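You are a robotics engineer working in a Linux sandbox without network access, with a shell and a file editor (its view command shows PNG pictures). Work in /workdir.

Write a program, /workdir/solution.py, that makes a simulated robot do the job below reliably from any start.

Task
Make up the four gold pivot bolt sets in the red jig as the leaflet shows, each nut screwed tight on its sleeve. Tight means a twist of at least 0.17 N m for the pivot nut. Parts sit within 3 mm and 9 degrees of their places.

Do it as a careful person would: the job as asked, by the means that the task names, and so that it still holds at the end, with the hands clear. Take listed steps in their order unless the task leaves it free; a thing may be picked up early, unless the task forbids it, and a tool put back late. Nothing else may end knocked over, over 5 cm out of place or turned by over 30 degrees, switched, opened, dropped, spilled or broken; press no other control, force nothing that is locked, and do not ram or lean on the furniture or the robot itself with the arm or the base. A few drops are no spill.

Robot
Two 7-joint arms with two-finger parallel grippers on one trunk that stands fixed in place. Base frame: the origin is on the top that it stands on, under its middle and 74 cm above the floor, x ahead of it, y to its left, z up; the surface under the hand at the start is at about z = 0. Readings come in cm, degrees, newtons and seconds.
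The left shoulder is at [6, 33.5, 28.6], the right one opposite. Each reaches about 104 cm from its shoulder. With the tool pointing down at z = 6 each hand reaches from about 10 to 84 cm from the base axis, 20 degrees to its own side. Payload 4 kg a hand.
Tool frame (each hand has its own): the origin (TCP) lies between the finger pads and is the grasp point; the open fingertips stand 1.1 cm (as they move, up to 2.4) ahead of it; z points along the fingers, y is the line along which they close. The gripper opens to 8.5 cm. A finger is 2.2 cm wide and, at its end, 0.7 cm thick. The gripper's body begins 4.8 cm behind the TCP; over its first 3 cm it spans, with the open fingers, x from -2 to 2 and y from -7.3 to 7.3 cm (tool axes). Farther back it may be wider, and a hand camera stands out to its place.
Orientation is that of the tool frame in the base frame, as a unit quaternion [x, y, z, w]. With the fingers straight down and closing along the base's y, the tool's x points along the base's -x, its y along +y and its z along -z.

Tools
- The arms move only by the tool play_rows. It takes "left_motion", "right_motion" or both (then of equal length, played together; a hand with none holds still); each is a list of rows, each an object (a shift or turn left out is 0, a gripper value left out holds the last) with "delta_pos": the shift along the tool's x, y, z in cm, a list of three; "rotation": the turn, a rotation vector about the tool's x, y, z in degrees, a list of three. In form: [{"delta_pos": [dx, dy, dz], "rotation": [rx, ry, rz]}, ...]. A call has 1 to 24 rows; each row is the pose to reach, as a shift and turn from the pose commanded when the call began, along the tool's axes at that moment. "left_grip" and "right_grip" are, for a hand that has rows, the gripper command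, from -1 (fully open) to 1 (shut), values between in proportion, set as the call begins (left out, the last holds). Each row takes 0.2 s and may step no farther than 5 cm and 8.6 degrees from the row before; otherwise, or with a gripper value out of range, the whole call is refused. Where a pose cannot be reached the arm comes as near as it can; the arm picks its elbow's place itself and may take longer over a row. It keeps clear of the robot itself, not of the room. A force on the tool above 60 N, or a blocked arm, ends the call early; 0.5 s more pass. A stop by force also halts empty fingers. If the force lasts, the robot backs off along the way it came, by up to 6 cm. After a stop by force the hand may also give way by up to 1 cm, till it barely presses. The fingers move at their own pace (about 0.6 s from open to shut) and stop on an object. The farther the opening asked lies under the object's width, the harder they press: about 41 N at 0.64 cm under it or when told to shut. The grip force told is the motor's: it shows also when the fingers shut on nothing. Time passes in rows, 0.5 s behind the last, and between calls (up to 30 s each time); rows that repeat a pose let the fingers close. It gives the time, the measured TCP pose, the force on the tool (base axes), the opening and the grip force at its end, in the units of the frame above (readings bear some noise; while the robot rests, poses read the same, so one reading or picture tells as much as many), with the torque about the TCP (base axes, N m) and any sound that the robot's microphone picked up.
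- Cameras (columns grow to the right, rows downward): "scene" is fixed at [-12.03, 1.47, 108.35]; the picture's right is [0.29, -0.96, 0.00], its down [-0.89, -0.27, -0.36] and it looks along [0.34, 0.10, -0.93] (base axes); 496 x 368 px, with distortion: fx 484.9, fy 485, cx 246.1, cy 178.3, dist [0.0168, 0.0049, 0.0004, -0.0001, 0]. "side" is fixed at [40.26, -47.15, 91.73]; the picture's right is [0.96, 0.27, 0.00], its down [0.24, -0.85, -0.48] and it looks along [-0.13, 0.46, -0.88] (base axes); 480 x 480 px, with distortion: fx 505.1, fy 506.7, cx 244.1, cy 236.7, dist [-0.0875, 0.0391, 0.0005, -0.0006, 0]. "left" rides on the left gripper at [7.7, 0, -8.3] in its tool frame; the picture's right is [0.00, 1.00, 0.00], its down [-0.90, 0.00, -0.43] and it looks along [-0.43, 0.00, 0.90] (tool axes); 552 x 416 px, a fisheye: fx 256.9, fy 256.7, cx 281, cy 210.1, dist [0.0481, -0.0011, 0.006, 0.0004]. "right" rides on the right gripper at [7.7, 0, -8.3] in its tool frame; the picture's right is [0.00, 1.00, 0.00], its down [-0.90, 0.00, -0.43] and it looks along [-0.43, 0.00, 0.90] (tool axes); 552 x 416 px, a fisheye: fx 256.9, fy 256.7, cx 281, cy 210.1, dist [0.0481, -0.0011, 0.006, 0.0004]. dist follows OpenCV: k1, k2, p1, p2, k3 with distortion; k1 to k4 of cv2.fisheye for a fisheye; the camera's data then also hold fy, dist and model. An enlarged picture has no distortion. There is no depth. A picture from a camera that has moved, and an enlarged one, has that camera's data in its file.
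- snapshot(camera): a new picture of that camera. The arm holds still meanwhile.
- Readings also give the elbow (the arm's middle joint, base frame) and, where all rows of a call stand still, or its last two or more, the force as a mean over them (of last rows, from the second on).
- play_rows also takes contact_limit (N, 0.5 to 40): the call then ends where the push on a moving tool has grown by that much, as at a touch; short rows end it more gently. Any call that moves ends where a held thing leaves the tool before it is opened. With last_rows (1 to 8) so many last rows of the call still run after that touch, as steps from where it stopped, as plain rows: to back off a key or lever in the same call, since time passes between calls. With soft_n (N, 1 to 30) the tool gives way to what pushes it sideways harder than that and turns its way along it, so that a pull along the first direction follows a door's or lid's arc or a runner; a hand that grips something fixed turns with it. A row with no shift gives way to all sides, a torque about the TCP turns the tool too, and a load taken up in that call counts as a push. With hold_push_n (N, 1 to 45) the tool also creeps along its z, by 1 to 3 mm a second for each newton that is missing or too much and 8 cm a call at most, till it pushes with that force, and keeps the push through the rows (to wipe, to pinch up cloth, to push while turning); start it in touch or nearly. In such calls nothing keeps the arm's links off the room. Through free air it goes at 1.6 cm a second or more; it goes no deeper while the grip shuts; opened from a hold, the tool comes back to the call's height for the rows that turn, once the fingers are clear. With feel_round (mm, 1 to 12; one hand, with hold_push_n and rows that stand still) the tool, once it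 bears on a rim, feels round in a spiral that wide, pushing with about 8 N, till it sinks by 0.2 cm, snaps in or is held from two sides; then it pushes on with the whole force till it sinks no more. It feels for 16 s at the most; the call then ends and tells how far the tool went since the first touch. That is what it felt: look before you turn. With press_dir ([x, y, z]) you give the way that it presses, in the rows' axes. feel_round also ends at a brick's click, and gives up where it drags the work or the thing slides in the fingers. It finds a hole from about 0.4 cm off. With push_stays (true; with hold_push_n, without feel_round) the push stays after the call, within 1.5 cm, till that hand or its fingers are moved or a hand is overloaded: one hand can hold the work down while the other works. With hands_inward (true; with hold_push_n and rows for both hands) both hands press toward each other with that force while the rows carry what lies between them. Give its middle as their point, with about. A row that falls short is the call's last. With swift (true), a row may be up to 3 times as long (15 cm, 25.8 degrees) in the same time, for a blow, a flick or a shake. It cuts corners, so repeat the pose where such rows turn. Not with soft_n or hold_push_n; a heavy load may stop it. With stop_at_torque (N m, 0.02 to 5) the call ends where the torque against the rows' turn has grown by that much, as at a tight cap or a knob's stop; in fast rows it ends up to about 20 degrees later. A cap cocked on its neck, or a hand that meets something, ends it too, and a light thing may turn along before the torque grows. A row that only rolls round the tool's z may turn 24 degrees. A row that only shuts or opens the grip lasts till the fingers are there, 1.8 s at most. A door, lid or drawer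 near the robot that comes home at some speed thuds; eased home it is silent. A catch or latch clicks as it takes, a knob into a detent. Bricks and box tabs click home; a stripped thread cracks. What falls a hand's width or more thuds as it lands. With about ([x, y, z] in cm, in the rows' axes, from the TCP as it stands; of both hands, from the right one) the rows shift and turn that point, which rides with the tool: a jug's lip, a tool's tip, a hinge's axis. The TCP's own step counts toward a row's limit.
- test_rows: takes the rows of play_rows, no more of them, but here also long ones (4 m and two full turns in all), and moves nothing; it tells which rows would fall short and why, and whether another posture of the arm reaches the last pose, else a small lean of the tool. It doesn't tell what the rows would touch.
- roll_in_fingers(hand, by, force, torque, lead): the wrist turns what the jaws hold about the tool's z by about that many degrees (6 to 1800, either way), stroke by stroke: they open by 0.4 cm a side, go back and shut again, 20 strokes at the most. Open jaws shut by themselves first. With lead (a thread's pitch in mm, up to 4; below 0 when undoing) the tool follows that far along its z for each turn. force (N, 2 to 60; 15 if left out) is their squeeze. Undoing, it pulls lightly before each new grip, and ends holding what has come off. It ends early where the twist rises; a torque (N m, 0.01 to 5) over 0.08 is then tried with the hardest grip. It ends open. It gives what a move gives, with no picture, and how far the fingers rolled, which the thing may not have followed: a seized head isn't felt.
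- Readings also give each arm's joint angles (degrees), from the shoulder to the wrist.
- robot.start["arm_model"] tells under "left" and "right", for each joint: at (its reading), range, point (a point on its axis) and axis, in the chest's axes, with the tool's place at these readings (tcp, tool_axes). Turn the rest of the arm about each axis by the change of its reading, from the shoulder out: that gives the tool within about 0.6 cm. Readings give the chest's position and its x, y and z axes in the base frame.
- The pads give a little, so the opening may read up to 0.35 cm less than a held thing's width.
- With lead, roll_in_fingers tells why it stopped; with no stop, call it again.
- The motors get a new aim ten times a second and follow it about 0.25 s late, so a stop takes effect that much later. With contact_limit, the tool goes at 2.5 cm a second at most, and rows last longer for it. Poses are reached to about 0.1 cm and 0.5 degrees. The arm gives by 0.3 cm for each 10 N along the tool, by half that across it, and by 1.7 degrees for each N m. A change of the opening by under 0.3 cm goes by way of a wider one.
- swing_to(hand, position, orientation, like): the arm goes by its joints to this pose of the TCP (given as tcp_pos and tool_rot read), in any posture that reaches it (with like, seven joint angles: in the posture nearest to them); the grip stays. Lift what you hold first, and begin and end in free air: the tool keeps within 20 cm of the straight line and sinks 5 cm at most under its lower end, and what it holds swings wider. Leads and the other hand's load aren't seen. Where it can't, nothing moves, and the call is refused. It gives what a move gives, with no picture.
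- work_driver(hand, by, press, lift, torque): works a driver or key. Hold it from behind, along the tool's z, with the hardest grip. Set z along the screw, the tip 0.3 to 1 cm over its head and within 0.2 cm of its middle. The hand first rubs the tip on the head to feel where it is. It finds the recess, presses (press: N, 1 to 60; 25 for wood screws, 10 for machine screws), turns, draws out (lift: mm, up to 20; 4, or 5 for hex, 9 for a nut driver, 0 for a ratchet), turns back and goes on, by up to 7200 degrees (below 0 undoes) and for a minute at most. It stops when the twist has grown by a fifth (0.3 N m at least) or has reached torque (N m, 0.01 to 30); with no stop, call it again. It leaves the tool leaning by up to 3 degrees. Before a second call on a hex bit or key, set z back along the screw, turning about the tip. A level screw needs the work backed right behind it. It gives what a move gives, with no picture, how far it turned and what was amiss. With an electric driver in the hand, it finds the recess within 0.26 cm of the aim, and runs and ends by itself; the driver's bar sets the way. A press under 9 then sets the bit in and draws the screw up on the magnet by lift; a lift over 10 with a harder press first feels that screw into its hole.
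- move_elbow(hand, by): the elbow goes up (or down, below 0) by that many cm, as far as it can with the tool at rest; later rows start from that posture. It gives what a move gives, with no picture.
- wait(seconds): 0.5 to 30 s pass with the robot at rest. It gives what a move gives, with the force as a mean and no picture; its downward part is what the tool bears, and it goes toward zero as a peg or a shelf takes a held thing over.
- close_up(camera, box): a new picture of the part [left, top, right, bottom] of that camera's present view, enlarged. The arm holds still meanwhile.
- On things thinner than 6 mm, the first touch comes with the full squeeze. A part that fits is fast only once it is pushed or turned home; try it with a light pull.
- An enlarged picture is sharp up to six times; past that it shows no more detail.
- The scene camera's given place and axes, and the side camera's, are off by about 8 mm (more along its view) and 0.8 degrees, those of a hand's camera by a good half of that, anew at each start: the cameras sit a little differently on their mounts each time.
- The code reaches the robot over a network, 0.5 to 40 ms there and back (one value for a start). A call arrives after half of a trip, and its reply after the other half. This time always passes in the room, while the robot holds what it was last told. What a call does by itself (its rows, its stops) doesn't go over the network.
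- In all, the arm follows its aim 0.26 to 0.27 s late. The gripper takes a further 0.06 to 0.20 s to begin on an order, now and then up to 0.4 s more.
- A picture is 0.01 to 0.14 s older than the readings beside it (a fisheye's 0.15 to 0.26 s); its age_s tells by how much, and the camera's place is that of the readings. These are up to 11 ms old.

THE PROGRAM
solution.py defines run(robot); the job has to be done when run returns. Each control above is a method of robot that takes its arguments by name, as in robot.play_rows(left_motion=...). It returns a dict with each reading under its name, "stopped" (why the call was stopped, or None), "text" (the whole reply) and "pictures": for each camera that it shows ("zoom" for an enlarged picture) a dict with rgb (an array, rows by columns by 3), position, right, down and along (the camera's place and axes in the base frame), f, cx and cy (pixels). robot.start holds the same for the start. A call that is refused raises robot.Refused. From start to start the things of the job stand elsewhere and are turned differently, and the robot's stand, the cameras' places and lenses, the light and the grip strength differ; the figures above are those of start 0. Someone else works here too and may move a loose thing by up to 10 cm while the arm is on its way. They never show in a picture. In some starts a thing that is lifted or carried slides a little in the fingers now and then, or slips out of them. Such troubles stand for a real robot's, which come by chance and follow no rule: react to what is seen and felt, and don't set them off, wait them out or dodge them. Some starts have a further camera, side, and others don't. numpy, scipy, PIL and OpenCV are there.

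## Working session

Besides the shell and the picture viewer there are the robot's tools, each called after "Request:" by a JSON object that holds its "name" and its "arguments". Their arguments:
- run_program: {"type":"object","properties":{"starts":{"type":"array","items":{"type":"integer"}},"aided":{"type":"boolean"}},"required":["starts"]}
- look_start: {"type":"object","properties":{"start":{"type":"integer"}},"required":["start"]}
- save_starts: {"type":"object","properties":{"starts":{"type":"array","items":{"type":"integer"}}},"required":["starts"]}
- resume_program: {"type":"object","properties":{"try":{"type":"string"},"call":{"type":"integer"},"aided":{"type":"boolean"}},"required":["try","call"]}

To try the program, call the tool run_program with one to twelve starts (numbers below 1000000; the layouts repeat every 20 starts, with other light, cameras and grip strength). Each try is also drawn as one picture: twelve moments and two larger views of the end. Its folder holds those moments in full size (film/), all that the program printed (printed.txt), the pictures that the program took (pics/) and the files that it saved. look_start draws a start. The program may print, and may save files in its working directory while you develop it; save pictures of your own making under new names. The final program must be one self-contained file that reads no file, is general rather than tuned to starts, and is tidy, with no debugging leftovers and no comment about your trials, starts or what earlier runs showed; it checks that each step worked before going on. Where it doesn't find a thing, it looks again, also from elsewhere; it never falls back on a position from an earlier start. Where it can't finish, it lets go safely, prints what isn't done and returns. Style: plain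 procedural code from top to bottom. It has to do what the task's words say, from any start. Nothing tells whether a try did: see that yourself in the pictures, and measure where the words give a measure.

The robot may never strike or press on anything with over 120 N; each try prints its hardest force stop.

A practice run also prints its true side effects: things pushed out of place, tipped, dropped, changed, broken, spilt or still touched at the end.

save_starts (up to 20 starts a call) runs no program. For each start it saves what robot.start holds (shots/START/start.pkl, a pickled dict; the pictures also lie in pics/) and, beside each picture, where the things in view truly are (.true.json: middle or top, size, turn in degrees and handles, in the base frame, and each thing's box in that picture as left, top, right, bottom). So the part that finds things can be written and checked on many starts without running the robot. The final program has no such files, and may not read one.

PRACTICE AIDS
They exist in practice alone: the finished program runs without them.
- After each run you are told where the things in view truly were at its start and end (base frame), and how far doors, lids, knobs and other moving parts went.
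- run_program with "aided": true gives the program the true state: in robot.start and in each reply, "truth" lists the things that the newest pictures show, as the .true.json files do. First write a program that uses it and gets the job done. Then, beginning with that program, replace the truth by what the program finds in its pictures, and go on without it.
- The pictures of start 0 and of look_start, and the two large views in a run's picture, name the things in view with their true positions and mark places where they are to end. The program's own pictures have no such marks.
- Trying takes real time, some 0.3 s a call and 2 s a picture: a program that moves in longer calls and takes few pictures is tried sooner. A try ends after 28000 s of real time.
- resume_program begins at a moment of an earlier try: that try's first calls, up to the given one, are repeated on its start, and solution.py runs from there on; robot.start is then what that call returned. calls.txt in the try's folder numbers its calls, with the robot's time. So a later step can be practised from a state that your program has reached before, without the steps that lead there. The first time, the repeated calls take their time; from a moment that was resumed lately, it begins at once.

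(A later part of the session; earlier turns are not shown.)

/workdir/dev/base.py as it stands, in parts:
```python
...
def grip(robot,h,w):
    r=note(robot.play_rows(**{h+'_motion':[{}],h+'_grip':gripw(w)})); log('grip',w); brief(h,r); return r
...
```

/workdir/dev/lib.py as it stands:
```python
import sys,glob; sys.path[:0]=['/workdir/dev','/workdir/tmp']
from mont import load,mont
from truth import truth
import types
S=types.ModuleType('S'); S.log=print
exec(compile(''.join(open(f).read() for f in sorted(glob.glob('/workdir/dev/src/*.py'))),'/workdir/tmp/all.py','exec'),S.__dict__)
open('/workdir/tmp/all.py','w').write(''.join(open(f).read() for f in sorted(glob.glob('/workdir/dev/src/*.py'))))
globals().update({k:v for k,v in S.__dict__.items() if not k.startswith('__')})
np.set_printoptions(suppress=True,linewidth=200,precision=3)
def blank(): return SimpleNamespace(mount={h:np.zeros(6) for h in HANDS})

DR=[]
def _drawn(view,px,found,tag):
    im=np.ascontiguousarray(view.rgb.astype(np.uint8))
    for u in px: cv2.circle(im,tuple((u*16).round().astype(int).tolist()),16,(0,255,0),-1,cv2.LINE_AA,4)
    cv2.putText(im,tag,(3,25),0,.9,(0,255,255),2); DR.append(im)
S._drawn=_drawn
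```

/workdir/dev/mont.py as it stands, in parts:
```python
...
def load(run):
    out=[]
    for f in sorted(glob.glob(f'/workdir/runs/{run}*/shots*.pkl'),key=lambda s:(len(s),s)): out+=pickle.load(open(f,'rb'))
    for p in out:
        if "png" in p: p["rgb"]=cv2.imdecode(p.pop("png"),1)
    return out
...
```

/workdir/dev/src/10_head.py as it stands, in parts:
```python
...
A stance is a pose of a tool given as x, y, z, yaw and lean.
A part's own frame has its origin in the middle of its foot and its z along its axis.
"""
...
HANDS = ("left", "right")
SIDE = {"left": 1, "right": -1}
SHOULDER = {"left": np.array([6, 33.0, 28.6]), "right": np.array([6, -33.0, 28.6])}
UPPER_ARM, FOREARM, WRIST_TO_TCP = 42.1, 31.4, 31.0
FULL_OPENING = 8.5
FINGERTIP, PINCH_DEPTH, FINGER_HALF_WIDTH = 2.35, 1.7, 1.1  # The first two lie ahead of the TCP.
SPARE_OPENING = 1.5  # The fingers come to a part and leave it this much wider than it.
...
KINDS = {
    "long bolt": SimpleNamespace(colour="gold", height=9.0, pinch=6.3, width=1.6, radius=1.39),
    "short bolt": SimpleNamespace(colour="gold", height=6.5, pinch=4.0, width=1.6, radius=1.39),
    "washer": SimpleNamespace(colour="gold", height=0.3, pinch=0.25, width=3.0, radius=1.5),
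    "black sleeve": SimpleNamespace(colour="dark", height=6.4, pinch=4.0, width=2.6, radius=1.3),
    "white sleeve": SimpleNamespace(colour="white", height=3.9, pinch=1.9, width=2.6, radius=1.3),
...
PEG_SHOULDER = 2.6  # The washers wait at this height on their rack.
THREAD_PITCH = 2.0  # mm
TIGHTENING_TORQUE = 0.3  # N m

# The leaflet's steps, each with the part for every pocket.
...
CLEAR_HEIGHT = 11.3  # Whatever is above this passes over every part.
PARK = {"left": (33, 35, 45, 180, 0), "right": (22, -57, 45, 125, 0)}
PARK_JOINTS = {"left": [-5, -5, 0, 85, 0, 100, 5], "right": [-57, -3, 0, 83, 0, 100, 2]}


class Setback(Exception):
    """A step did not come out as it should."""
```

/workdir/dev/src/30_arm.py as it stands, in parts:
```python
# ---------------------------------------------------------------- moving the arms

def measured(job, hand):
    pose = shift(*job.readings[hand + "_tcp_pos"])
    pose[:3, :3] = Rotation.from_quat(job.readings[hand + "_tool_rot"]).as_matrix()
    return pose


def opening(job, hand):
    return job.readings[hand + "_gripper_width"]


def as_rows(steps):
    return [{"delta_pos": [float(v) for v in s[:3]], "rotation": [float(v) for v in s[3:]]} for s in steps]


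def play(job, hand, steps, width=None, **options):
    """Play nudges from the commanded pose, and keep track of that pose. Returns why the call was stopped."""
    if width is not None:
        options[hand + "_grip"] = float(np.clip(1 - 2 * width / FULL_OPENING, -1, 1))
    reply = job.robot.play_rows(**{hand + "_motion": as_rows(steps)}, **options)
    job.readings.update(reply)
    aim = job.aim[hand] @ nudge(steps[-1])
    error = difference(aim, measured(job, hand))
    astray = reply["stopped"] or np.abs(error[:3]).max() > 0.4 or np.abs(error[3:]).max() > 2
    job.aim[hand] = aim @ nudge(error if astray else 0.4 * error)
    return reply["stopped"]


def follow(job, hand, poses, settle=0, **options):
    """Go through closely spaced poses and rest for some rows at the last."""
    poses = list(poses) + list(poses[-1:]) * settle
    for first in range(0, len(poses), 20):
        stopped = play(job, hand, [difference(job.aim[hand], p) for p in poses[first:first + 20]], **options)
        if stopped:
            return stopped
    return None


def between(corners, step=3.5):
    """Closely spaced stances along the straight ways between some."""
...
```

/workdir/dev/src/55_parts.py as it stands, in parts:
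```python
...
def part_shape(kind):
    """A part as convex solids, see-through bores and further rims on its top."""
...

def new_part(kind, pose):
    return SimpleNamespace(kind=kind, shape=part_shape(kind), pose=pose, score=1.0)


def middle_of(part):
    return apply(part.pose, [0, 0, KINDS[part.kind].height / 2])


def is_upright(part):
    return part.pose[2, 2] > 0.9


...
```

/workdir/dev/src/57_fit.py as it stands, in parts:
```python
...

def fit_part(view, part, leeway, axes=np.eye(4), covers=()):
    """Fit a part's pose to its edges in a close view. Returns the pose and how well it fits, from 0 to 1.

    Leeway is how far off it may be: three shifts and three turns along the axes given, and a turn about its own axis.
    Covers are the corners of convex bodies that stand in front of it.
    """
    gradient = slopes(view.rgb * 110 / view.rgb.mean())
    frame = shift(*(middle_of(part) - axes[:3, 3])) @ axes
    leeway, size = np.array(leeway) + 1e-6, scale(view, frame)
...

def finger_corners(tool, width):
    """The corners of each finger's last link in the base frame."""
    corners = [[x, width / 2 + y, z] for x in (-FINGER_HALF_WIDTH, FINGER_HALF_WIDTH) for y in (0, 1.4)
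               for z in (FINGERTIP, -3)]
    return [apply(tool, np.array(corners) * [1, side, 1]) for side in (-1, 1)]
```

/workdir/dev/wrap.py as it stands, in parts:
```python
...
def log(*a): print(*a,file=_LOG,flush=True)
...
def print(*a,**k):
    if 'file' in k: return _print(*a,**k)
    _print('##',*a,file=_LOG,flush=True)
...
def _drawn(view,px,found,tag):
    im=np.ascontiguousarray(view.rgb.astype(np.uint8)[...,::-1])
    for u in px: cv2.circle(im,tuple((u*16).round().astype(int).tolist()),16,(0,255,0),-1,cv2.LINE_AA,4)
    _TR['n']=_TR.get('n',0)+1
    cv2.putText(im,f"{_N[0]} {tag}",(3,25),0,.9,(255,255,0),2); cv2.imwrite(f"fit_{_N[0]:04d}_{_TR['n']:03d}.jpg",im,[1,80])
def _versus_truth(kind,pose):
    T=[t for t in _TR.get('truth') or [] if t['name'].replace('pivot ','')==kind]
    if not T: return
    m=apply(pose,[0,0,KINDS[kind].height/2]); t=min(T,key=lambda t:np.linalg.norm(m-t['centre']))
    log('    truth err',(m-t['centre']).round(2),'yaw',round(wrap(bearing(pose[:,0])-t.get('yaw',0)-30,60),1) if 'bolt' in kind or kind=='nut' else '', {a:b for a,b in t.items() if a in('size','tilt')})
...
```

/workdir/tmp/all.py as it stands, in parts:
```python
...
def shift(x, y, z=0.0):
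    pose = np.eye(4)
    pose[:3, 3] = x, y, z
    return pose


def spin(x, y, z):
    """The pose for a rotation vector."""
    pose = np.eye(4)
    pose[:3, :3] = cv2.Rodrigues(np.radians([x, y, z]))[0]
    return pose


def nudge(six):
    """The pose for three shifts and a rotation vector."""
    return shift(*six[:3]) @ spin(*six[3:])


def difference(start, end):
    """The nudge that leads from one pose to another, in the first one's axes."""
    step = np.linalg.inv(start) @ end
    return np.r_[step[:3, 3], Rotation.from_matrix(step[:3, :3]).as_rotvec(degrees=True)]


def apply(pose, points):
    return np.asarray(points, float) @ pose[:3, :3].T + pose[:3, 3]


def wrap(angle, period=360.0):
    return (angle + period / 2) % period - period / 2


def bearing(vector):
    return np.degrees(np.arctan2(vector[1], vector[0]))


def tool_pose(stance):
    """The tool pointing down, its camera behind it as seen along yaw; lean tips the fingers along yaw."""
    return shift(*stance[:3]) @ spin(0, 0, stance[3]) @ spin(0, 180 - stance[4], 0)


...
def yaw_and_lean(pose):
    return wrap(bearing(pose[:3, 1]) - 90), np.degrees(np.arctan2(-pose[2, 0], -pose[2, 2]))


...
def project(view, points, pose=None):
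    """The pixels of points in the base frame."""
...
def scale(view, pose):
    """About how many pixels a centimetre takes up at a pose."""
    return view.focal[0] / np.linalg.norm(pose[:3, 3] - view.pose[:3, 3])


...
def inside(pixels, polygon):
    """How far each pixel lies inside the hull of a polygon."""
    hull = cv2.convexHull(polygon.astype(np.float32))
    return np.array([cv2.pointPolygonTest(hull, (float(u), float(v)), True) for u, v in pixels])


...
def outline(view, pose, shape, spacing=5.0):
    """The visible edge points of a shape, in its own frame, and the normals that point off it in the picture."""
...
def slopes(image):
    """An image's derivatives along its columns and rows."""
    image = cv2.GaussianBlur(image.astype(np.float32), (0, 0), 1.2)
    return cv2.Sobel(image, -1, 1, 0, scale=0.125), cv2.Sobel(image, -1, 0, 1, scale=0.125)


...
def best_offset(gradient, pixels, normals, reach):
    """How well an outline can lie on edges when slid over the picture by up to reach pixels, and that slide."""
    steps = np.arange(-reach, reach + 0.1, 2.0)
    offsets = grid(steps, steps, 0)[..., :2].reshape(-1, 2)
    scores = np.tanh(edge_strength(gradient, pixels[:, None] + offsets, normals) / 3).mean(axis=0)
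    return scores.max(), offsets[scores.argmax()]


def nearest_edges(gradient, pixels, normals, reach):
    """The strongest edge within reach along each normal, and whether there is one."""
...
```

```bash
cd /workdir; cat dev/mont.py; head -30 tmp/t2.py; python3 -c "
import pickle;s=pickle.load(open('shots/0/start.pkl','rb'));print(s['arm_model'])" | cut -c1-2500
```

```text
import sys,pickle,glob,numpy as np,cv2
def load(run):
    out=[]
    for f in sorted(glob.glob(f'/workdir/runs/{run}*/shots*.pkl'),key=lambda s:(len(s),s)): out+=pickle.load(open(f,'rb'))
    for p in out:
        if "png" in p: p["rgb"]=cv2.imdecode(p.pop("png"),1)
    return out
def mont(ims,cols=4,size=480,name='/workdir/tmp/a.png',tags=None):
    rows=(len(ims)+cols-1)//cols
    hh=max(int(im.shape[0]*size/max(im.shape[:2]))+1 for im in ims)
    M=np.zeros((rows*hh,cols*size,3),np.uint8)
    for i,im in enumerate(ims):
        if im.ndim==2: im=np.dstack([im]*3)
        k=size/max(im.shape[:2]); im=cv2.resize(im,(int(im.shape[1]*k),int(im.shape[0]*k)),interpolation=cv2.INTER_AREA if k<1 else cv2.INTER_CUBIC)
        im=np.ascontiguousarray(im)
        if tags: cv2.putText(im,str(tags[i]),(3,14),0,.5,(0,255,0),1)
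        M[i//cols*hh:i//cols*hh+im.shape[0],i%cols*size:i%cols*size+im.shape[1]]=im
    cv2.imwrite(name,M[...,::-1])
if __name__=='__main__':
    P=load(sys.argv[1]); idx=list(eval(sys.argv[2]))
    mont([P[i]['rgb'] for i in idx],int(sys.argv[3]),int(sys.argv[4]),tags=[f"{i} {P[i]['tag']}" for i in idx])
import sys; sys.path.insert(0,'/workdir/dev')
from lib import *
import time,pickle
def prep(run,n=None):
    P=load(run)[:n]; job=blank()
    V=[as_view(job,p['hand'],p) for p in P]
    W=[v for v in V if v.fisheye is not None]
    for v in W: v.masks=colours(v)
    job.jig=find_jig(W)
    for h in HANDS: assert fit_jig(job,h,[v for v in V if v.hand==h])
    for v in V: v.pose=v.told@nudge(job.mount[v.hand])
    return job,W
if __name__=='__main__':
  ims=[]
  for run in sys.argv[1:]:
    job,W=prep(run)
    G=apply(job.jig,grid(np.arange(50,-40,-.2),np.arange(70,-70,-.2),0))
    seen=votes(W,'seen',G)+1e-3
    im=np.dstack([votes(W,'gold',G)/seen,votes(W,'table',G)/seen*.6,votes(W,'white',G)/seen])
    ims.append((im*255).astype(np.uint8))
  mont(ims,2,700)
{'left': {'at': [-1.33, 17.9, 39.1, 81.79, -11.23, 84.25, -139.79], 'range': [[-175.0, 175.0], [-126.0, 126.0], [-175.0, 175.0], [2.0, 145.0], [-175.0, 175.0], [-117.0, 117.0], [-175.0, 175.0]], 'point': [[6.0, 33.0, -12.83], [5.99, 33.54, 0.0], [12.44, 34.32, 20.02], [19.29, 33.99, 39.92], [35.53, 46.89, 37.71], [43.59, 53.67, 36.65], [43.6, 53.66, 19.9]], 'axis': [[0.0, 0.0, -1.0], [-0.0232, 0.9997, 0.0], [0.3072, 0.0071, 0.9516], [-0.618, 0.7619, 0.1938], [0.7601, 0.6421, -0.1002], [-0.6453, 0.7639, 0.0], [0.0, 0.0001, -1.0]], 'slides': [False, False, False, False, False, False, False], 'tcp': [43.6, 53.66, 5.7], 'tool_axes': [[-1.0, 0.0003, 0.0], [0.0003, 1.0, 0.0001], [0.0, 0.0001, -1.0]]}, 'right': {'at': [50.17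, 21.96, 4.1, 76.51, -1.55, 81.58, 133.85], 'range': [[-175.0, 175.0], [-126.0, 126.0], [-175.0, 175.0], [2.0, 145.0], [-175.0, 175.0], [-117.0, 117.0], [-175.0, 175.0]], 'point': [[6.0, -33.0, -12.83], [6.41, -33.34, 0.0], [11.94, -27.71, 19.52], [16.52, -21.23, 39.01], [30.34, -5.92, 35.94], [37.59, 1.65, 34.39], [37.58, 1.66, 17.65]], 'axis': [[0.0, 0.0, 1.0], [-0.768, 0.6405, 0.0], [-0.2395, -0.2872, -0.9274], [-0.7235, 0.6898, -0.0267], [-0.6854, -0.7133, 0.1463], [-0.7211, 0.6929, 0.0001], [-0.0001, -0.0002, 1.0]], 'slides': [False, False, False, False, False, False, False], 'tcp': [37.58, 1.66, 3.44], 'tool_axes': [[-1.0, 0.0002, -0.0001], [0.0002, 1.0, 0.0002], [0.0001, 0.0002, -1.0]]}}
```

```bash
cd /workdir; grep -h -B1 "move_elbow" runs/009_start2[25]/log.txt | sed -E 's/ F \[.*g [0-9.]+ / /; s/hardest.*//' | cut -c1-230 | head -27; grep -h -B1 "park/swing" runs/009_start2[25]/log.txt | sed -E 's/ F \[.*g [0-9.]+ / /; s/hardest.*//; s/positio.* t /t /' | cut -c1-200 | head -18
```

```text
27 look_from/travel R  motion=12 grip=-1.0 t 46.4 [22.39, -5.8, 34.0] yl -179.9 0.2 q [9, 4, -52, 98, 3, 80, -62]
28 look_from/travel R move_elbow hand=right by=20 t 47.2 [22.37, -5.79, 34.0] yl -179.9 0.2 q [9, 4, -52, 98, 3, 80, -62] right hand out of reach, approached as far as the arm can: row 1
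--
31 look_from/travel R  motion=15 grip=-1.0 t 50.8 [29.94, -12.09, 34.16] yl -90.0 -0.0 q [-5, 4, -48, 98, 3, 80, 46]
32 look_from/travel R move_elbow hand=right by=20 t 51.6 [29.93, -12.09, 34.16] yl -90.0 -0.0 q [-5, 3, -48, 98, 3, 80, 46] right hand out of reach, approached as far as the arm can: row 1
--
47 calibrate/travel R  motion=14 grip=-1.0 t 68.9 [30.0, 2.38, 14.02] yl -89.0 0.1 q [23, 38, -51, 103, 35, 56, 3]
48 calibrate/travel R move_elbow hand=right by=20 t 70.9 [29.88, 2.34, 13.98] yl -89.0 0.1 q [45, 29, -16, 104, 10, 49, 26] right hand out of reach, approached as far as the arm can: row 1
--
64 calibrate/travel L  motion=12 grip=-1.0 t 93.8 [28.86, 2.15, 13.85] yl -3.2 0.0 q [21, 30, -45, 112, 28, 49, 102]
65 calibrate/travel L move_elbow hand=left by=20 t 95.2 [28.86, 2.13, 13.86] yl -3.2 0.0 q [34, 26, -26, 112, 15, 46, 115] left hand out of reach, approached as far as the arm can: row 1
--
74 calibrate/travel L  motion=15 grip=-1.0 t 105.8 [28.96, -9.99, 13.93] yl -113.6 -0.3 q [87, 38, 41, 94, -28, 59, -104]
75 calibrate/travel L move_elbow hand=left by=20 t 107.2 [29.03, -10.02, 14.01] yl -113.1 -0.2 q [78, 35, 25, 93, -16, 56, -114] left hand out of reach, approached as far as the arm can: row 1
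--
90 look_from/travel L  motion=8 grip=-1.0 t 123.0 [31.05, 41.04, 27.22] yl 90.0 0.2 q [31, -7, 45, 118, 5, 67, 101]
91 look_from/travel L move_elbow hand=left by=20 t 123.8 [31.05, 41.02, 27.23] yl 90.0 0.2 q [31, -7, 45, 118, 5, 67, 101] left hand out of reach, approached as far as the arm can: row 1
--
94 look_from/travel L  motion=16 grip=-1.0 t 127.7 [42.03, 29.99, 27.15] yl 180.0 0.2 q [39, 11, 42, 104, -8, 68, 5]
95 look_from/travel L move_elbow hand=left by=20 t 128.5 [42.03, 29.99, 27.16] yl 180.0 0.2 q [39, 11, 42, 104, -8, 68, 5] left hand out of reach, approached as far as the arm can: row 1
--
101 look_from/travel R  motion=18 grip=-1.0 t 138.1 [22.14, -8.01, 26.94] yl -180.0 0.3 q [-52, -17, -88, 111, -18, 71, -30]
102 look_from/travel R move_elbow hand=right by=20 t 139.5 [22.15, -8.02, 26.96] yl 180.0 0.2 q [-57, -8, -102, 111, -9, 67, -42] right hand out of reach, approached as far as the arm can: row 1
--
105 look_from/travel R  motion=16 grip=-1.0 t 143.3 [30.84, -4.01, 27.26] yl -90.0 -0.1 q [-94, -18, -128, 98, -15, 71, 60]
106 look_from/travel R move_elbow hand=right by=20 t 144.5 [30.83, -4.0, 27.18] yl -90.0 -0.1 q [-103, -15, -141, 98, -10, 70, 55] right hand out of reach, approached as far as the arm can: row 1
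--
18 park/travel L  motion=16 grip=-1.0 t 36.8 [32.9, 35.03, 44.94] yl -179.8 0.0 q [0, -6, 4, 86, 0, 100, 4]
19 park/swing_to_park L swing_to hand=left t 37.7 [32.99, 35.01, 45.03] yl -179.8 0.0 q [0, -5, 4, 85, 0, 100, 4]
--
58 park/travel R  motion=6 grip=-1.0 t 84.4 [22.18, -56.95, 45.03] yl 125.0 -0.0 q [-26, -4, 27, 84, 2, 100, -1]
59 park/swing_to_park R swing_to hand=right t 86.4 [22.05, -56.93, 45.03] yl 125.0 -0.2 q [-47, -3, 9, 83, 0, 100, 1]
--
98 park/travel L  motion=9 grip=-1.0 t 130.9 [32.73, 34.93, 45.15] yl -179.9 -0.1 q [41, -9, 37, 86, 5, 100, -4]
99 park/swing_to_park L swing_to hand=left t 133.8 [33.0, 35.02, 45.0] yl -179.9 -0.0 q [-2, -5, 2, 85, 0, 100, 4]
--
126 park/travel R move_elbow hand=right by=20 t 168.1 [21.8, -57.18, 45.34] yl 125.0 0.3 q [-147, 9, -101, 81, 9, 101, -8] right hand out of reach, approached as far as the arm can: row 1
127 park/swing_to_park R swing_to hand=right t 173.4 [21.95, -56.99, 45.04] yl 125.1 -0.0 q [-56, -3, 1, 83, 0, 100, 2]
--
177 park/travel L  motion=10 grip=-1.0 t 237.0 [33.02, 35.1, 44.84] yl 179.9 0.1 q [24, -7, 25, 86, 3, 100, 1]
178 park/swing_to_park L swing_to hand=left t 239.1 [33.01, 34.96, 45.03] yl 179.9 -0.2 q [-2, -6, 2, 85, 0, 100, 4]
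--
222 park/travel R  motion=1 grip=-1.0 t 300.0 [21.96, -56.95, 44.97] yl 124.9 0.2 q [-31, -4, 24, 84, 2, 100, -1]
223 park/swing_to_park R swing_to hand=right t 301.8 [21.99, -57.01, 45.04] yl 124.9 0.2 q [-51, -3, 5, 83, 0, 100, 1]
--
```

```bash
cd /workdir; for s in 20 22 25 36; do grep -A3 "add_part/bring_in pic" runs/009_start$s/log.txt | grep "  fit" | tr -d '[]' | awk '{k=($2=="nut"||$2=="washer")?0:1; if(NR%2) printf "%s %s,%s,%s(%.2f)", substr($2,1,2),$(3+k),$(4+k),$(9+k),($(11+k)+$(13+k))/2; else printf "/%s,%s,%s(%.2f)  ",$(3+k),$(5+k),$(7+k),($(11+k)+$(13+k))/2}'; echo; grep "short by" runs/009_start$s/log.txt | awk '{printf "%s%s ", ($1=="now"?"->":""), $NF}'; echo; echo; done
```

```text
lo 0.06,0.05,-3.3(0.92)/-0.04,0.14,1.03(0.93)  sh 0.26,0.33,-15.46(0.62)/0.82,0.24,3.29(0.62)  sh 0.06,0.07,0.4(0.88)/-0.1,0.23,1.07(0.94)  sh -0.02,-0.01,0.97(0.91)/-0.1,0.2,1.11(0.95)  lo -0.03,0.09,0.55(0.93)/-0.14,0.16,1.4(0.96)  wa 0.04,0.06,0.(0.92)/-0.21,0.25,1.35(0.89)  wa -0.06,-0.12,0.(0.89)/-0.3,0.34,-3.31(0.94)  wa 0.04,0.06,-0.(0.94)/-0.19,0.32,-3.66(0.91)  wa 0.,0.04,-0.(0.95)/-0.15,0.2,-2.5(0.93)  bl -0.21,0.06,0.(0.81)/-0.32,0.28,1.07(0.89)  wh -0.12,-0.02,0.(0.89)/-0.21,0.27,1.02(0.89)  wh -0.14,0.02,0.(0.88)/-0.15,0.01,1.33(0.90)  bl -0.06,-0.09,0.(0.77)/-0.29,0.28,1.11(0.87)  nu 0.01,0.02,-0.(0.95)/-0.02,0.05,-2.07(0.96)  nu -0.01,0.05,0.(0.92)/-0.02,0.03,-2.56(0.96)  nu -0.03,-0.03,0.(0.92)/-0.06,0.05,-2.73(0.94)  nu 0.01,-0.03,-0.(0.89)/0.02,-0.02,2.44(0.91)  nu 0.03,0.07,0.(0.94)/-0.02,0.07,-2.68(0.98)  
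0.01 2.21 ->1.98 -0.01 pose)"} 0.04 0.57 ->-0.04 -0.09 -0.05 pose)'} pose)'} -0.1 -0.03 -0.13 -0.13 -0.2 -0.24 -0.13 -0.15 -0.16 0.83 -0.13 

lo 0.05,-0.,-0.7(0.91)/-0.07,0.15,1.01(0.96)  sh -0.,-0.06,0.64(0.92)/-0.09,0.14,1.3(0.94)  sh -0.12,-0.11,0.28(0.91)/-0.26,0.19,1.13(0.94)  lo 0.16,0.05,0.36(0.26)/-0.3,-0.21,-1.6(0.30)  lo -0.02,-0.02,-2.15(0.84)/-0.17,0.22,1.06(0.93)  wa 0.14,-0.06,0.(0.95)/0.04,0.14,-1.97(0.94)  wa -0.02,-0.02,-0.(0.91)/-0.01,-0.,-0.87(0.93)  wa -0.01,0.,-0.(0.91)/-0.18,0.14,2.01(0.90)  wa -0.15,0.01,-0.(0.94)/-0.24,0.13,-1.63(0.97)  bl -0.23,-0.06,-0.(0.92)/-0.29,0.19,1.18(0.90)  wh -0.17,-0.04,-0.(0.94)/-0.23,0.18,0.57(0.94)  wh -0.19,-0.08,-0.(0.89)/-0.27,0.21,1.(0.90)  bl -0.02,-0.04,0.(0.96)/-0.13,0.14,2.12(0.97)  nu -0.15,-0.08,-0.(0.97)/-0.15,0.01,-1.3(0.96)  nu -0.05,-0.08,0.(0.96)/-0.09,0.06,-1.83(0.96)  nu 0.,-0.,0.(0.92)/-0.,0.01,-1.69(0.96)  nu -0.,-0.02,0.(0.97)/0.01,-0.02,0.99(0.95)  nu -0.02,-0.08,-0.(0.96)/-0.13,0.15,-2.19(0.98)  
0.01 0.57 ->-0.01 0.53 ->-0.04 -0.19 0.03 pose)'} 0.14 pose)'} -0.06 pose)"} pose)"} pose)"} pose)"} -0.01 -0.14 -0.11 -0.05 -0.03 -0.11 -0.11 pose)'} pose)'} -0.15 0.01 

lo -0.11,-0.02,1.88(0.90)/-0.21,0.14,0.82(0.95)  sh 0.01,-0.07,0.47(0.88)/-0.11,0.16,1.08(0.89)  sh 0.,-0.14,-0.72(0.88)/-0.14,0.21,1.28(0.92)  lo 0.03,-0.03,1.08(0.88)/-0.05,0.1,0.83(0.93)  wa -0.03,0.1,0.(0.94)/-0.11,0.12,-2.12(0.93)  wa -0.05,0.1,-0.(0.94)/-0.13,0.12,-1.17(0.95)  wa -0.06,0.06,0.(0.88)/-0.05,-0.01,-1.54(0.92)  wa -0.03,0.09,-0.(0.96)/-0.07,0.06,-1.66(0.96)  bl -0.02,0.09,-0.(0.88)/-0.1,0.22,1.16(0.94)  wh -0.15,-0.06,-0.(0.85)/-0.26,0.25,1.22(0.89)  wh -0.06,-0.04,-0.(0.90)/-0.15,0.23,1.03(0.93)  bl -0.12,-0.04,-0.(0.89)/-0.21,0.24,0.62(0.90)  nu 0.06,-0.04,-0.(0.97)/0.03,0.05,-1.95(0.98)  nu 0.07,-0.06,0.(0.95)/0.06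,0.01,-2.02(0.96)  nu 0.09,0.09,-0.(0.96)/0.09,0.01,-1.6(0.98)  nu -0.02,-0.04,0.(0.90)/-0.01,-0.01,-2.24(0.96)  
-0.03 -0.03 pose)'} 0.02 0.01 -0.06 0.06 -0.06 0.04 -0.1 -0.1 -0.13 -0.11 -0.08 -0.1 pose)'} -0.14 -0.16 

lo 0.03,-0.02,0.02(0.91)/-0.08,0.18,0.75(0.97)  sh -0.02,-0.05,-0.69(0.89)/-0.19,0.26,1.18(0.95)  sh -0.05,0.1,0.17(0.86)/-0.2,0.22,0.88(0.92)  lo -0.08,-0.03,-2.07(0.95)/-0.12,0.06,0.7(0.95)  wa -0.09,-0.1,0.(0.86)/-0.11,0.05,-1.92(0.91)  wa -0.06,-0.07,0.(0.87)/-0.13,0.11,-2.97(0.88)  wa -0.04,-0.04,-0.(0.91)/-0.1,0.08,-2.62(0.92)  wa -0.05,-0.03,0.(0.96)/-0.11,0.08,-1.56(0.97)  bl -0.23,-0.02,0.(0.85)/-0.34,0.27,1.39(0.93)  bl -0.16,-0.03,0.(0.86)/-0.24,0.25,0.66(0.88)  nu -0.09,-0.04,-0.(0.95)/-0.1,0.01,-2.27(0.99)  nu 0.04,-0.04,-0.(0.90)/-0.,0.06,-2.99(1.00)  nu -0.07,0.09,0.(0.63)/-0.65,0.02,-0.69(0.89)  nu 0.11,-0.03,0.(0.93)/0.05,0.08,-2.72(0.99)  nu -0.05,-0.06,0.(0.97)/-0.06,0.02,-2.5(0.99)  
0.64 ->-0.07 0.01 0.01 0.03 0.02 0.12 -0.02 -0.03 -0.13 -0.17 -0.12 -0.2 pose)'} pose)'} 0.74 pose)'} 0.73 
```

```bash
cd /workdir; cp -r dev/src dev/src_v1; python3 - <<'EOF'
import re
def sub(f,a,b,cnt=1):
    s=open(f).read(); assert a in s,(f,a); open(f,'w').write(s.replace(a,b,cnt))
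h='dev/src/10_head.py'
sub(h,'''SIDE = {"left": 1, "right": -1}
''','')
sub(h,'''UPPER_ARM, FOREARM, WRIST_TO_TCP = 42.1, 31.4, 31.0
''','''UPPER_ARM, FOREARM, WRIST_TO_TCP = 42.1, 31.4, 31.0
JOINT_SIGNS = {"left": np.array([-1, 1, 1, 1, 1, 1, 1]), "right": np.array([1, 1, -1, 1, -1, 1, -1])}
''')
sub(h,'''A part's own frame''','''A posture is an arm's seven joint angles, counted the same way for both arms.
A part's own frame''')
sub(h,'''THREAD_PITCH = 2.0  # mm
TIGHTENING_TORQUE = 0.3  # N m
''','''THREAD_PITCH = 0.2
FREE_THREAD = 1.15  # A nut set on a bolt's tip runs down at least this far before it meets the sleeve.
STROKE = 180  # The wrist turns a nut by this much before it takes a new grip.
TIGHTENING_TORQUE = 0.26  # N m
''')
sub(h,'''PARK = {"left": (33, 35, 45, 180, 0), "right": (22, -57, 45, 125, 0)}
PARK_JOINTS = {"left": [-5, -5, 0, 85, 0, 100, 5], "right": [-57, -3, 0, 83, 0, 100, 2]}
''','''MOST_LEAN = 62
PARK = {"left": (43, 32, 40, 180, 0), "right": (38, -52, 40, 150, 0)}
''')
open('dev/src/30_arm.py','w').write('''# ---------------------------------------------------------------- moving the arms

def posture(hand, stance):
    """The posture, with the elbow up, that puts a tool in a stance."""
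    tool = tool_pose(stance)
    wrist = apply(tool, [0, 0, -WRIST_TO_TCP]) - SHOULDER[hand]
    span = np.linalg.norm(wrist)
    elbow = np.arccos(np.clip((span ** 2 - UPPER_ARM ** 2 - FOREARM ** 2) / (2 * UPPER_ARM * FOREARM), -1, 1))
    shoulder = np.arccos(wrist[2] / span) - np.arctan2(FOREARM * np.sin(elbow), UPPER_ARM + FOREARM * np.cos(elbow))
    rest = (spin(0, 0, bearing(wrist)) @ spin(0, np.degrees(shoulder + elbow), 0)).T @ tool
    return np.array([bearing(wrist), np.degrees(shoulder), 0, np.degrees(elbow),
                     bearing(rest[:, 2]), np.degrees(np.arccos(min(rest[2, 2], 1))), -bearing(rest[2])])


def tool_in(hand, angles):
    """The tool's pose in a posture."""
    pose = shift(*SHOULDER[hand])
    for twist, bend, length in zip(angles[0::2], angles[1::2], (UPPER_ARM, FOREARM, WRIST_TO_TCP)):
        pose = pose @ spin(0, 0, twist) @ spin(0, bend, 0) @ shift(0, 0, length)
    return pose @ spin(0, 0, angles[6] + 180)


def joint_margin(angles):
    """By how much a posture stays within the ranges in which the arm moves easily."""
    return min(angles[1] - 4, angles[3] - 15, 144 - angles[3], 75 - abs(angles[4]), 115 - angles[5],
               160 - abs(angles[6]))


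def present_posture(job, hand):
    return JOINT_SIGNS[hand] * job.readings[hand + "_joint angles"]


def present_stance(job, hand):
    return np.r_[job.aim[hand][:3, 3], yaw_and_lean(job.aim[hand])]


def measured(job, hand):
    pose = shift(*job.readings[hand + "_tcp_pos"])
    pose[:3, :3] = Rotation.from_quat(job.readings[hand + "_tool_rot"]).as_matrix()
    return pose


def opening(job, hand):
    return job.readings[hand + "_gripper_width"]


def rows_for(job, hand, poses):
    """The argument of play_rows that leads a hand through some poses."""
    steps = [difference(job.aim[hand], pose).tolist() for pose in poses]
    return {hand + "_motion": [{"delta_pos": step[:3], "rotation": step[3:]} for step in steps]}


def follow(job, hand, poses, **options):
    """Go through closely spaced poses, keeping track of the commanded pose. Returns why the arm was stopped."""
    for first in range(0, len(poses), 24):
        batch = poses[first:first + 24]
        reply = job.robot.play_rows(**rows_for(job, hand, batch), **options)
        job.readings.update(reply)
        error = difference(batch[-1], measured(job, hand))
        astray = reply["stopped"] or np.abs(error[:3]).max() > 0.4 or np.abs(error[3:]).max() > 2
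        job.aim[hand] = batch[-1] @ nudge(error if astray else 0.4 * error)
        if reply["stopped"]:
            return reply["stopped"]
    return None


def line(start, end, step):
    """Closely spaced poses along the straight way between two stances."""
    way = np.subtract(end, start)
    way[3] = wrap(way[3])
    count = int(max(np.linalg.norm(way[:3]) / step, np.linalg.norm(way[3:]) / 7.5)) + 1
    return [tool_pose(start + way * k / count) for k in range(1, count + 1)]


def move(job, hand, stance, step=2.0, settle=0, **options):
    """Go straight to a stance and rest there for some rows. Returns why the arm was stopped."""
    return follow(job, hand, line(present_stance(job, hand), stance, step) + [tool_pose(stance)] * settle, **options)


def swing(job, hand, angles):
    """Go to a posture by the joints."""
    pose = tool_in(hand, angles)
    reply = job.robot.swing_to(hand=hand, position=pose[:3, 3].tolist(), like=(JOINT_SIGNS[hand] * angles).tolist(),
                               orientation=Rotation.from_matrix(pose[:3, :3]).as_quat().tolist())
    job.readings.update(reply)
    job.aim[hand] = pose
    if reply["stopped"] or np.linalg.norm(measured(job, hand)[:3, 3] - pose[:3, 3]) > 1:
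        job.aim[hand] = measured(job, hand)
        raise Setback(f"the {hand} hand was stopped on its way")


def set_grip(job, hand, width):
    follow(job, hand, [job.aim[hand]], **{hand + "_grip": float(np.clip(1 - 2 * width / FULL_OPENING, -1, 1))})


''')

f='dev/src/57_fit.py'
s=open(f).read()
i=s.index('def fit_part'); j=s.index('def finger_corners')
s=s[:i]+'''def fit_part(view, guesses, leeway, axes=np.eye(4), covers=()):
    """Fit the likeliest of some guesses at a part to the edges in a close view. Returns it with a score up to 1.

    Leeway is how far off it may be: three shifts and three turns along the axes given, and a turn about its own axis.
    Covers are the corners of convex bodies that stand in front of it.
    """
    gradient = slopes(view.rgb * 110 / view.rgb.mean())
    leeway, size = np.array(leeway) + 1e-6, scale(view, shift(*middle_of(guesses[0])))

    def pose_at(part, values):
        frame = shift(*(middle_of(part) - axes[:3, 3])) @ axes
        return frame @ nudge(values[:6]) @ np.linalg.inv(frame) @ part.pose @ spin(0, 0, values[6])

    def edges_at(part, values):
        points, normals = outline(view, pose_at(part, values), part.shape, 0.1 * size)
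        pixels = project(view, apply(pose_at(part, values), points))
        shown = np.all([inside(pixels, project(view, cover)) < -2 for cover in covers] + [pixels[:, 0] > 0], axis=0)
        return points[shown], pixels[shown], normals[shown]

    def misfit(shares, part, points, pixels, normals):
        errors = ((project(view, apply(pose_at(part, shares * leeway), points)) - pixels) * normals).sum(axis=1)
        return np.r_[errors / (0.02 * size), 3 * shares]

    values = np.zeros(7)
    for slide, step in ((leeway[:3].max() + 0.1, 15), (0.1, 4)):
        laid = []
        for part in guesses:
            for turn in np.arange(-(leeway[6] // step), leeway[6] // step + 1) * step:
                points, pixels, normals = edges_at(part, np.r_[values[:6], turn])
                if len(points) >= 20:
                    score, offset = best_offset(gradient, pixels, normals, slide * size)
                    laid.append((score, turn, (part, points, pixels + offset, normals)))
        if not laid:
            return new_part(guesses[0].kind, guesses[0].pose, 0.0)
        score, values[6], edges = max(laid, key=lambda entry: entry[0])
        values, guesses = least_squares(misfit, values / leeway, args=edges).x * leeway, edges[:1]
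    part = guesses[0]
    for reach in (0.1, 0.07, 0.05):
        points, pixels, normals = edges_at(part, values)
        if len(points) < 20:
            return new_part(part.kind, part.pose, 0.0)
        pixels, found = nearest_edges(gradient, pixels, normals, max(reach * size, 2.5))
        edges = part, points[found], pixels[found], normals[found]
        values = least_squares(misfit, values / leeway, args=edges, loss="soft_l1").x * leeway
    share = (np.abs(misfit(values / leeway, *edges)[:-7]) < 2).sum() / len(points)
    _drawn(view, edges_at(part, values)[1], found, f"{part.kind} {share:.2f} {score:.2f}")  # DEV
    log("  fit", part.kind, values.round(2), f"share {share:.2f} score {score:.2f}")  # DEV
    _versus_truth(part.kind, pose_at(part, values))  # DEV
    return new_part(part.kind, pose_at(part, values), (share + score) / 2)


'''+s[j:]
open(f,'w').write(s)
sub('dev/src/55_parts.py','''def new_part(kind, pose):
    return SimpleNamespace(kind=kind, shape=part_shape(kind), pose=pose, score=1.0)
''','''def new_part(kind, pose, score=1.0):
    return SimpleNamespace(kind=kind, shape=part_shape(kind), pose=pose, score=score)


def ends_of(part):
    return apply(part.pose, [[0, 0, 0], [0, 0, KINDS[part.kind].height]])
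''')
sub('dev/src/55_parts.py','return part.pose[2, 2] > 0.9\n','return part.pose[2, 2] > 0.99\n')
EOF
grep -h "fall short" runs/009*/log.txt | cut -c1-260 | sort | uniq -c | sort -rn | head -8; grep -h "no way" runs/009*/log.txt | sort | uniq -c | sort -rn | head; grep SURVEY runs/009_start22/log.txt | head -2 | cut -c1-900; grep SURVEY runs/009_start20/log.txt | sed -n 2,3p | cut -c1-500
```

```text
      1 857 travel/can_reach test {'right hand would fall short': 'row 16, 17, 18, 19, 20 (row 16: joint 6, 7 at its end (1 is at the shoulder); short by 0.4 cm and 26.0 degrees; another posture of the arm reaches the last pose)'}
      1 801 travel/can_reach test {'right hand would fall short': 'row 18, 19, 20 (row 18: joint 7 at its end (1 is at the shoulder); short by 0.2 cm and 32.0 degrees; another posture of the arm reaches the last pose)'}
      1 788 travel/can_reach test {'right hand would fall short': 'row 14, 15, 16, 17, 18, 19, 20 (row 14: joint 6, 7 at its end (1 is at the shoulder); short by 0.5 cm and 29.0 degrees; another posture of the arm reaches the last pose)'}
      1 683 travel/can_reach test {'left hand would fall short': 'row 17, 18, 19, 20 (row 17: joint 7 at its end (1 is at the shoulder); short by 0.3 cm and 23.0 degrees; another posture of the arm reaches the last pose)'}
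      1 676 travel/can_reach test {'left hand would fall short': 'row 18, 19, 20 (row 18: joint 7 at its end (1 is at the shoulder); short by 0.5 cm and 36.0 degrees; another posture of the arm reaches the last pose)'}
      1 548 travel/can_reach test {'right hand would fall short': 'row 20 (row 20: joint 6, 7 at its end (1 is at the shoulder); short by 1.1 cm and 125.0 degrees; another posture of the arm reaches the last pose)'}
      1 449 travel/can_reach test {'right hand would fall short': "row 15, 16, 17, 18, 19, 20 (row 15: the arm would meet the robot's body; short by 0.9 cm and 106.0 degrees; another posture of the arm reaches the last pose)"}
      1 448 travel/can_reach test {'right hand would fall short': "row 18, 19, 20 (row 18: the arm would meet the robot's body; short by 1.6 cm and 125.0 degrees; another posture of the arm reaches the last pose)"}
      1   no way right [ 41.6  10.9  13.6 360.    0. ] True
      1   no way right [ 40.2   0.   13.6 329.3   0. ] True
      1   no way right [ 30.8  13.8  16.7 345.   24. ] True
      1   no way right [ 30.    4.1  13.7 300.   12.1] True
      1   no way right [ 29.5   3.9  13.7 285.   12.1] True
      1   no way right [ 29.   -9.8  13.7 270.   -0.2] True
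      1   no way right [ 29.   -3.3  13.7 270.    0.1] True
      1   no way right [ 29.    3.8  13.7 270.   12.1] True
      1   no way right [ 28.4   3.9  13.7 255.   12.1] True
      1   no way right [ 27.2  17.7  13.8 135.   -0.1] True
SURVEY missing ['long bolt'] ['washer [ 35.6 -27.6   2.8] 0.93', 'washer [ 33.1 -32.4   2.8] 0.90', 'washer [ 30.5 -37.1   2.8] 0.89', 'white sleeve [ 36.9 -11.5   2. ] 0.87', 'nut [35.8 -5.2  0.6] 0.85', 'nut [ 43.7 -23.3   0.6] 0.84', 'long bolt [28.8 20.1  4.5] 0.83', 'nut [ 54.3 -45.2   0.6] 0.77', 'black sleeve [36.  32.9  3.2] 0.76', 'short bolt [15.3 -1.9  3.2] 0.75', 'white sleeve [ 41.6 -12.8   2. ] 0.75', 'short bolt [12.9  9.   3.2] 0.74', 'washer [ 28.  -41.9   2.8] 0.71', 'black sleeve [17.9 31.1  3.2] 0.71', 'nut [ 16.1 -30.5   0.6] 0.68', 'short bolt [43.  42.4  3.2] 0.67 UNUSED']
SURVEY missing ['washer', 'washer'] ['washer [ 35.6 -27.6   2.8] 0.90', 'washer [ 33.1 -32.4   2.8] 0.89', 'nut [35.7 -5.3  0.6] 0.87', 'white sleeve [ 36.8 -11.5   2. ] 0.86', 'nut [ 43.7 -23.3   0.6] 0.86', 'white sleeve [ 41.6 -12.8   2. ] 0.85', 'nut [ 54.4 -45.3   0.6] 0.77', 'short bolt [43.1 42.6  3.2] 0.67', 'short bolt [12.9  9.   3.2] 0.66', 'long bolt [18.5 18.7  1. ] LYING 0.66', 'nut [ 16.1 -30.5   0.6] 0.65', 'black sleeve [35.9 33.   3.2] 0.64', 'black sleeve [17.8 30.9  3.2] 0.60', 'white sleeve [ 30.1 -33.2   2. ] 0.51 UNUSED']
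SURVEY missing ['white sleeve'] ['washer [ 30.3 -13.9   2.8] 0.91', 'washer [ 29.5 -19.2   2.8] 0.90', 'washer [ 28.6 -24.5   2.8] 0.88', 'nut [15.1 -9.6  0.6] 0.87', 'nut [18.2  0.2  0.6] 0.86', 'nut [ 39.3 -17.3   0.6] 0.86', 'nut [  8.5 -23.5   0.6] 0.85', 'white sleeve [ 47.2 -27.7   2. ] 0.82', 'short bolt [39.  -0.5  3.2] 0.82', 'long bolt [25.8 35.1  4.5] 0.75', 'short bolt [14.8 28.1  3.2] 0.73', 'black sleeve [33.1 31.5  3.2] 0.71', 'black sleeve [41.3 13.7  3.2] 0.71', 'washer [ 27.7 -
SURVEY missing [] ['nut [18.2  0.2  0.6] 0.88', 'nut [15.1 -9.5  0.6] 0.86', 'nut [  8.5 -23.6   0.6] 0.85', 'nut [ 39.2 -17.3   0.6] 0.85', 'black sleeve [33.1 31.3  3.2] 0.78', 'white sleeve [  6.4 -11.6   2. ] 0.65']
```

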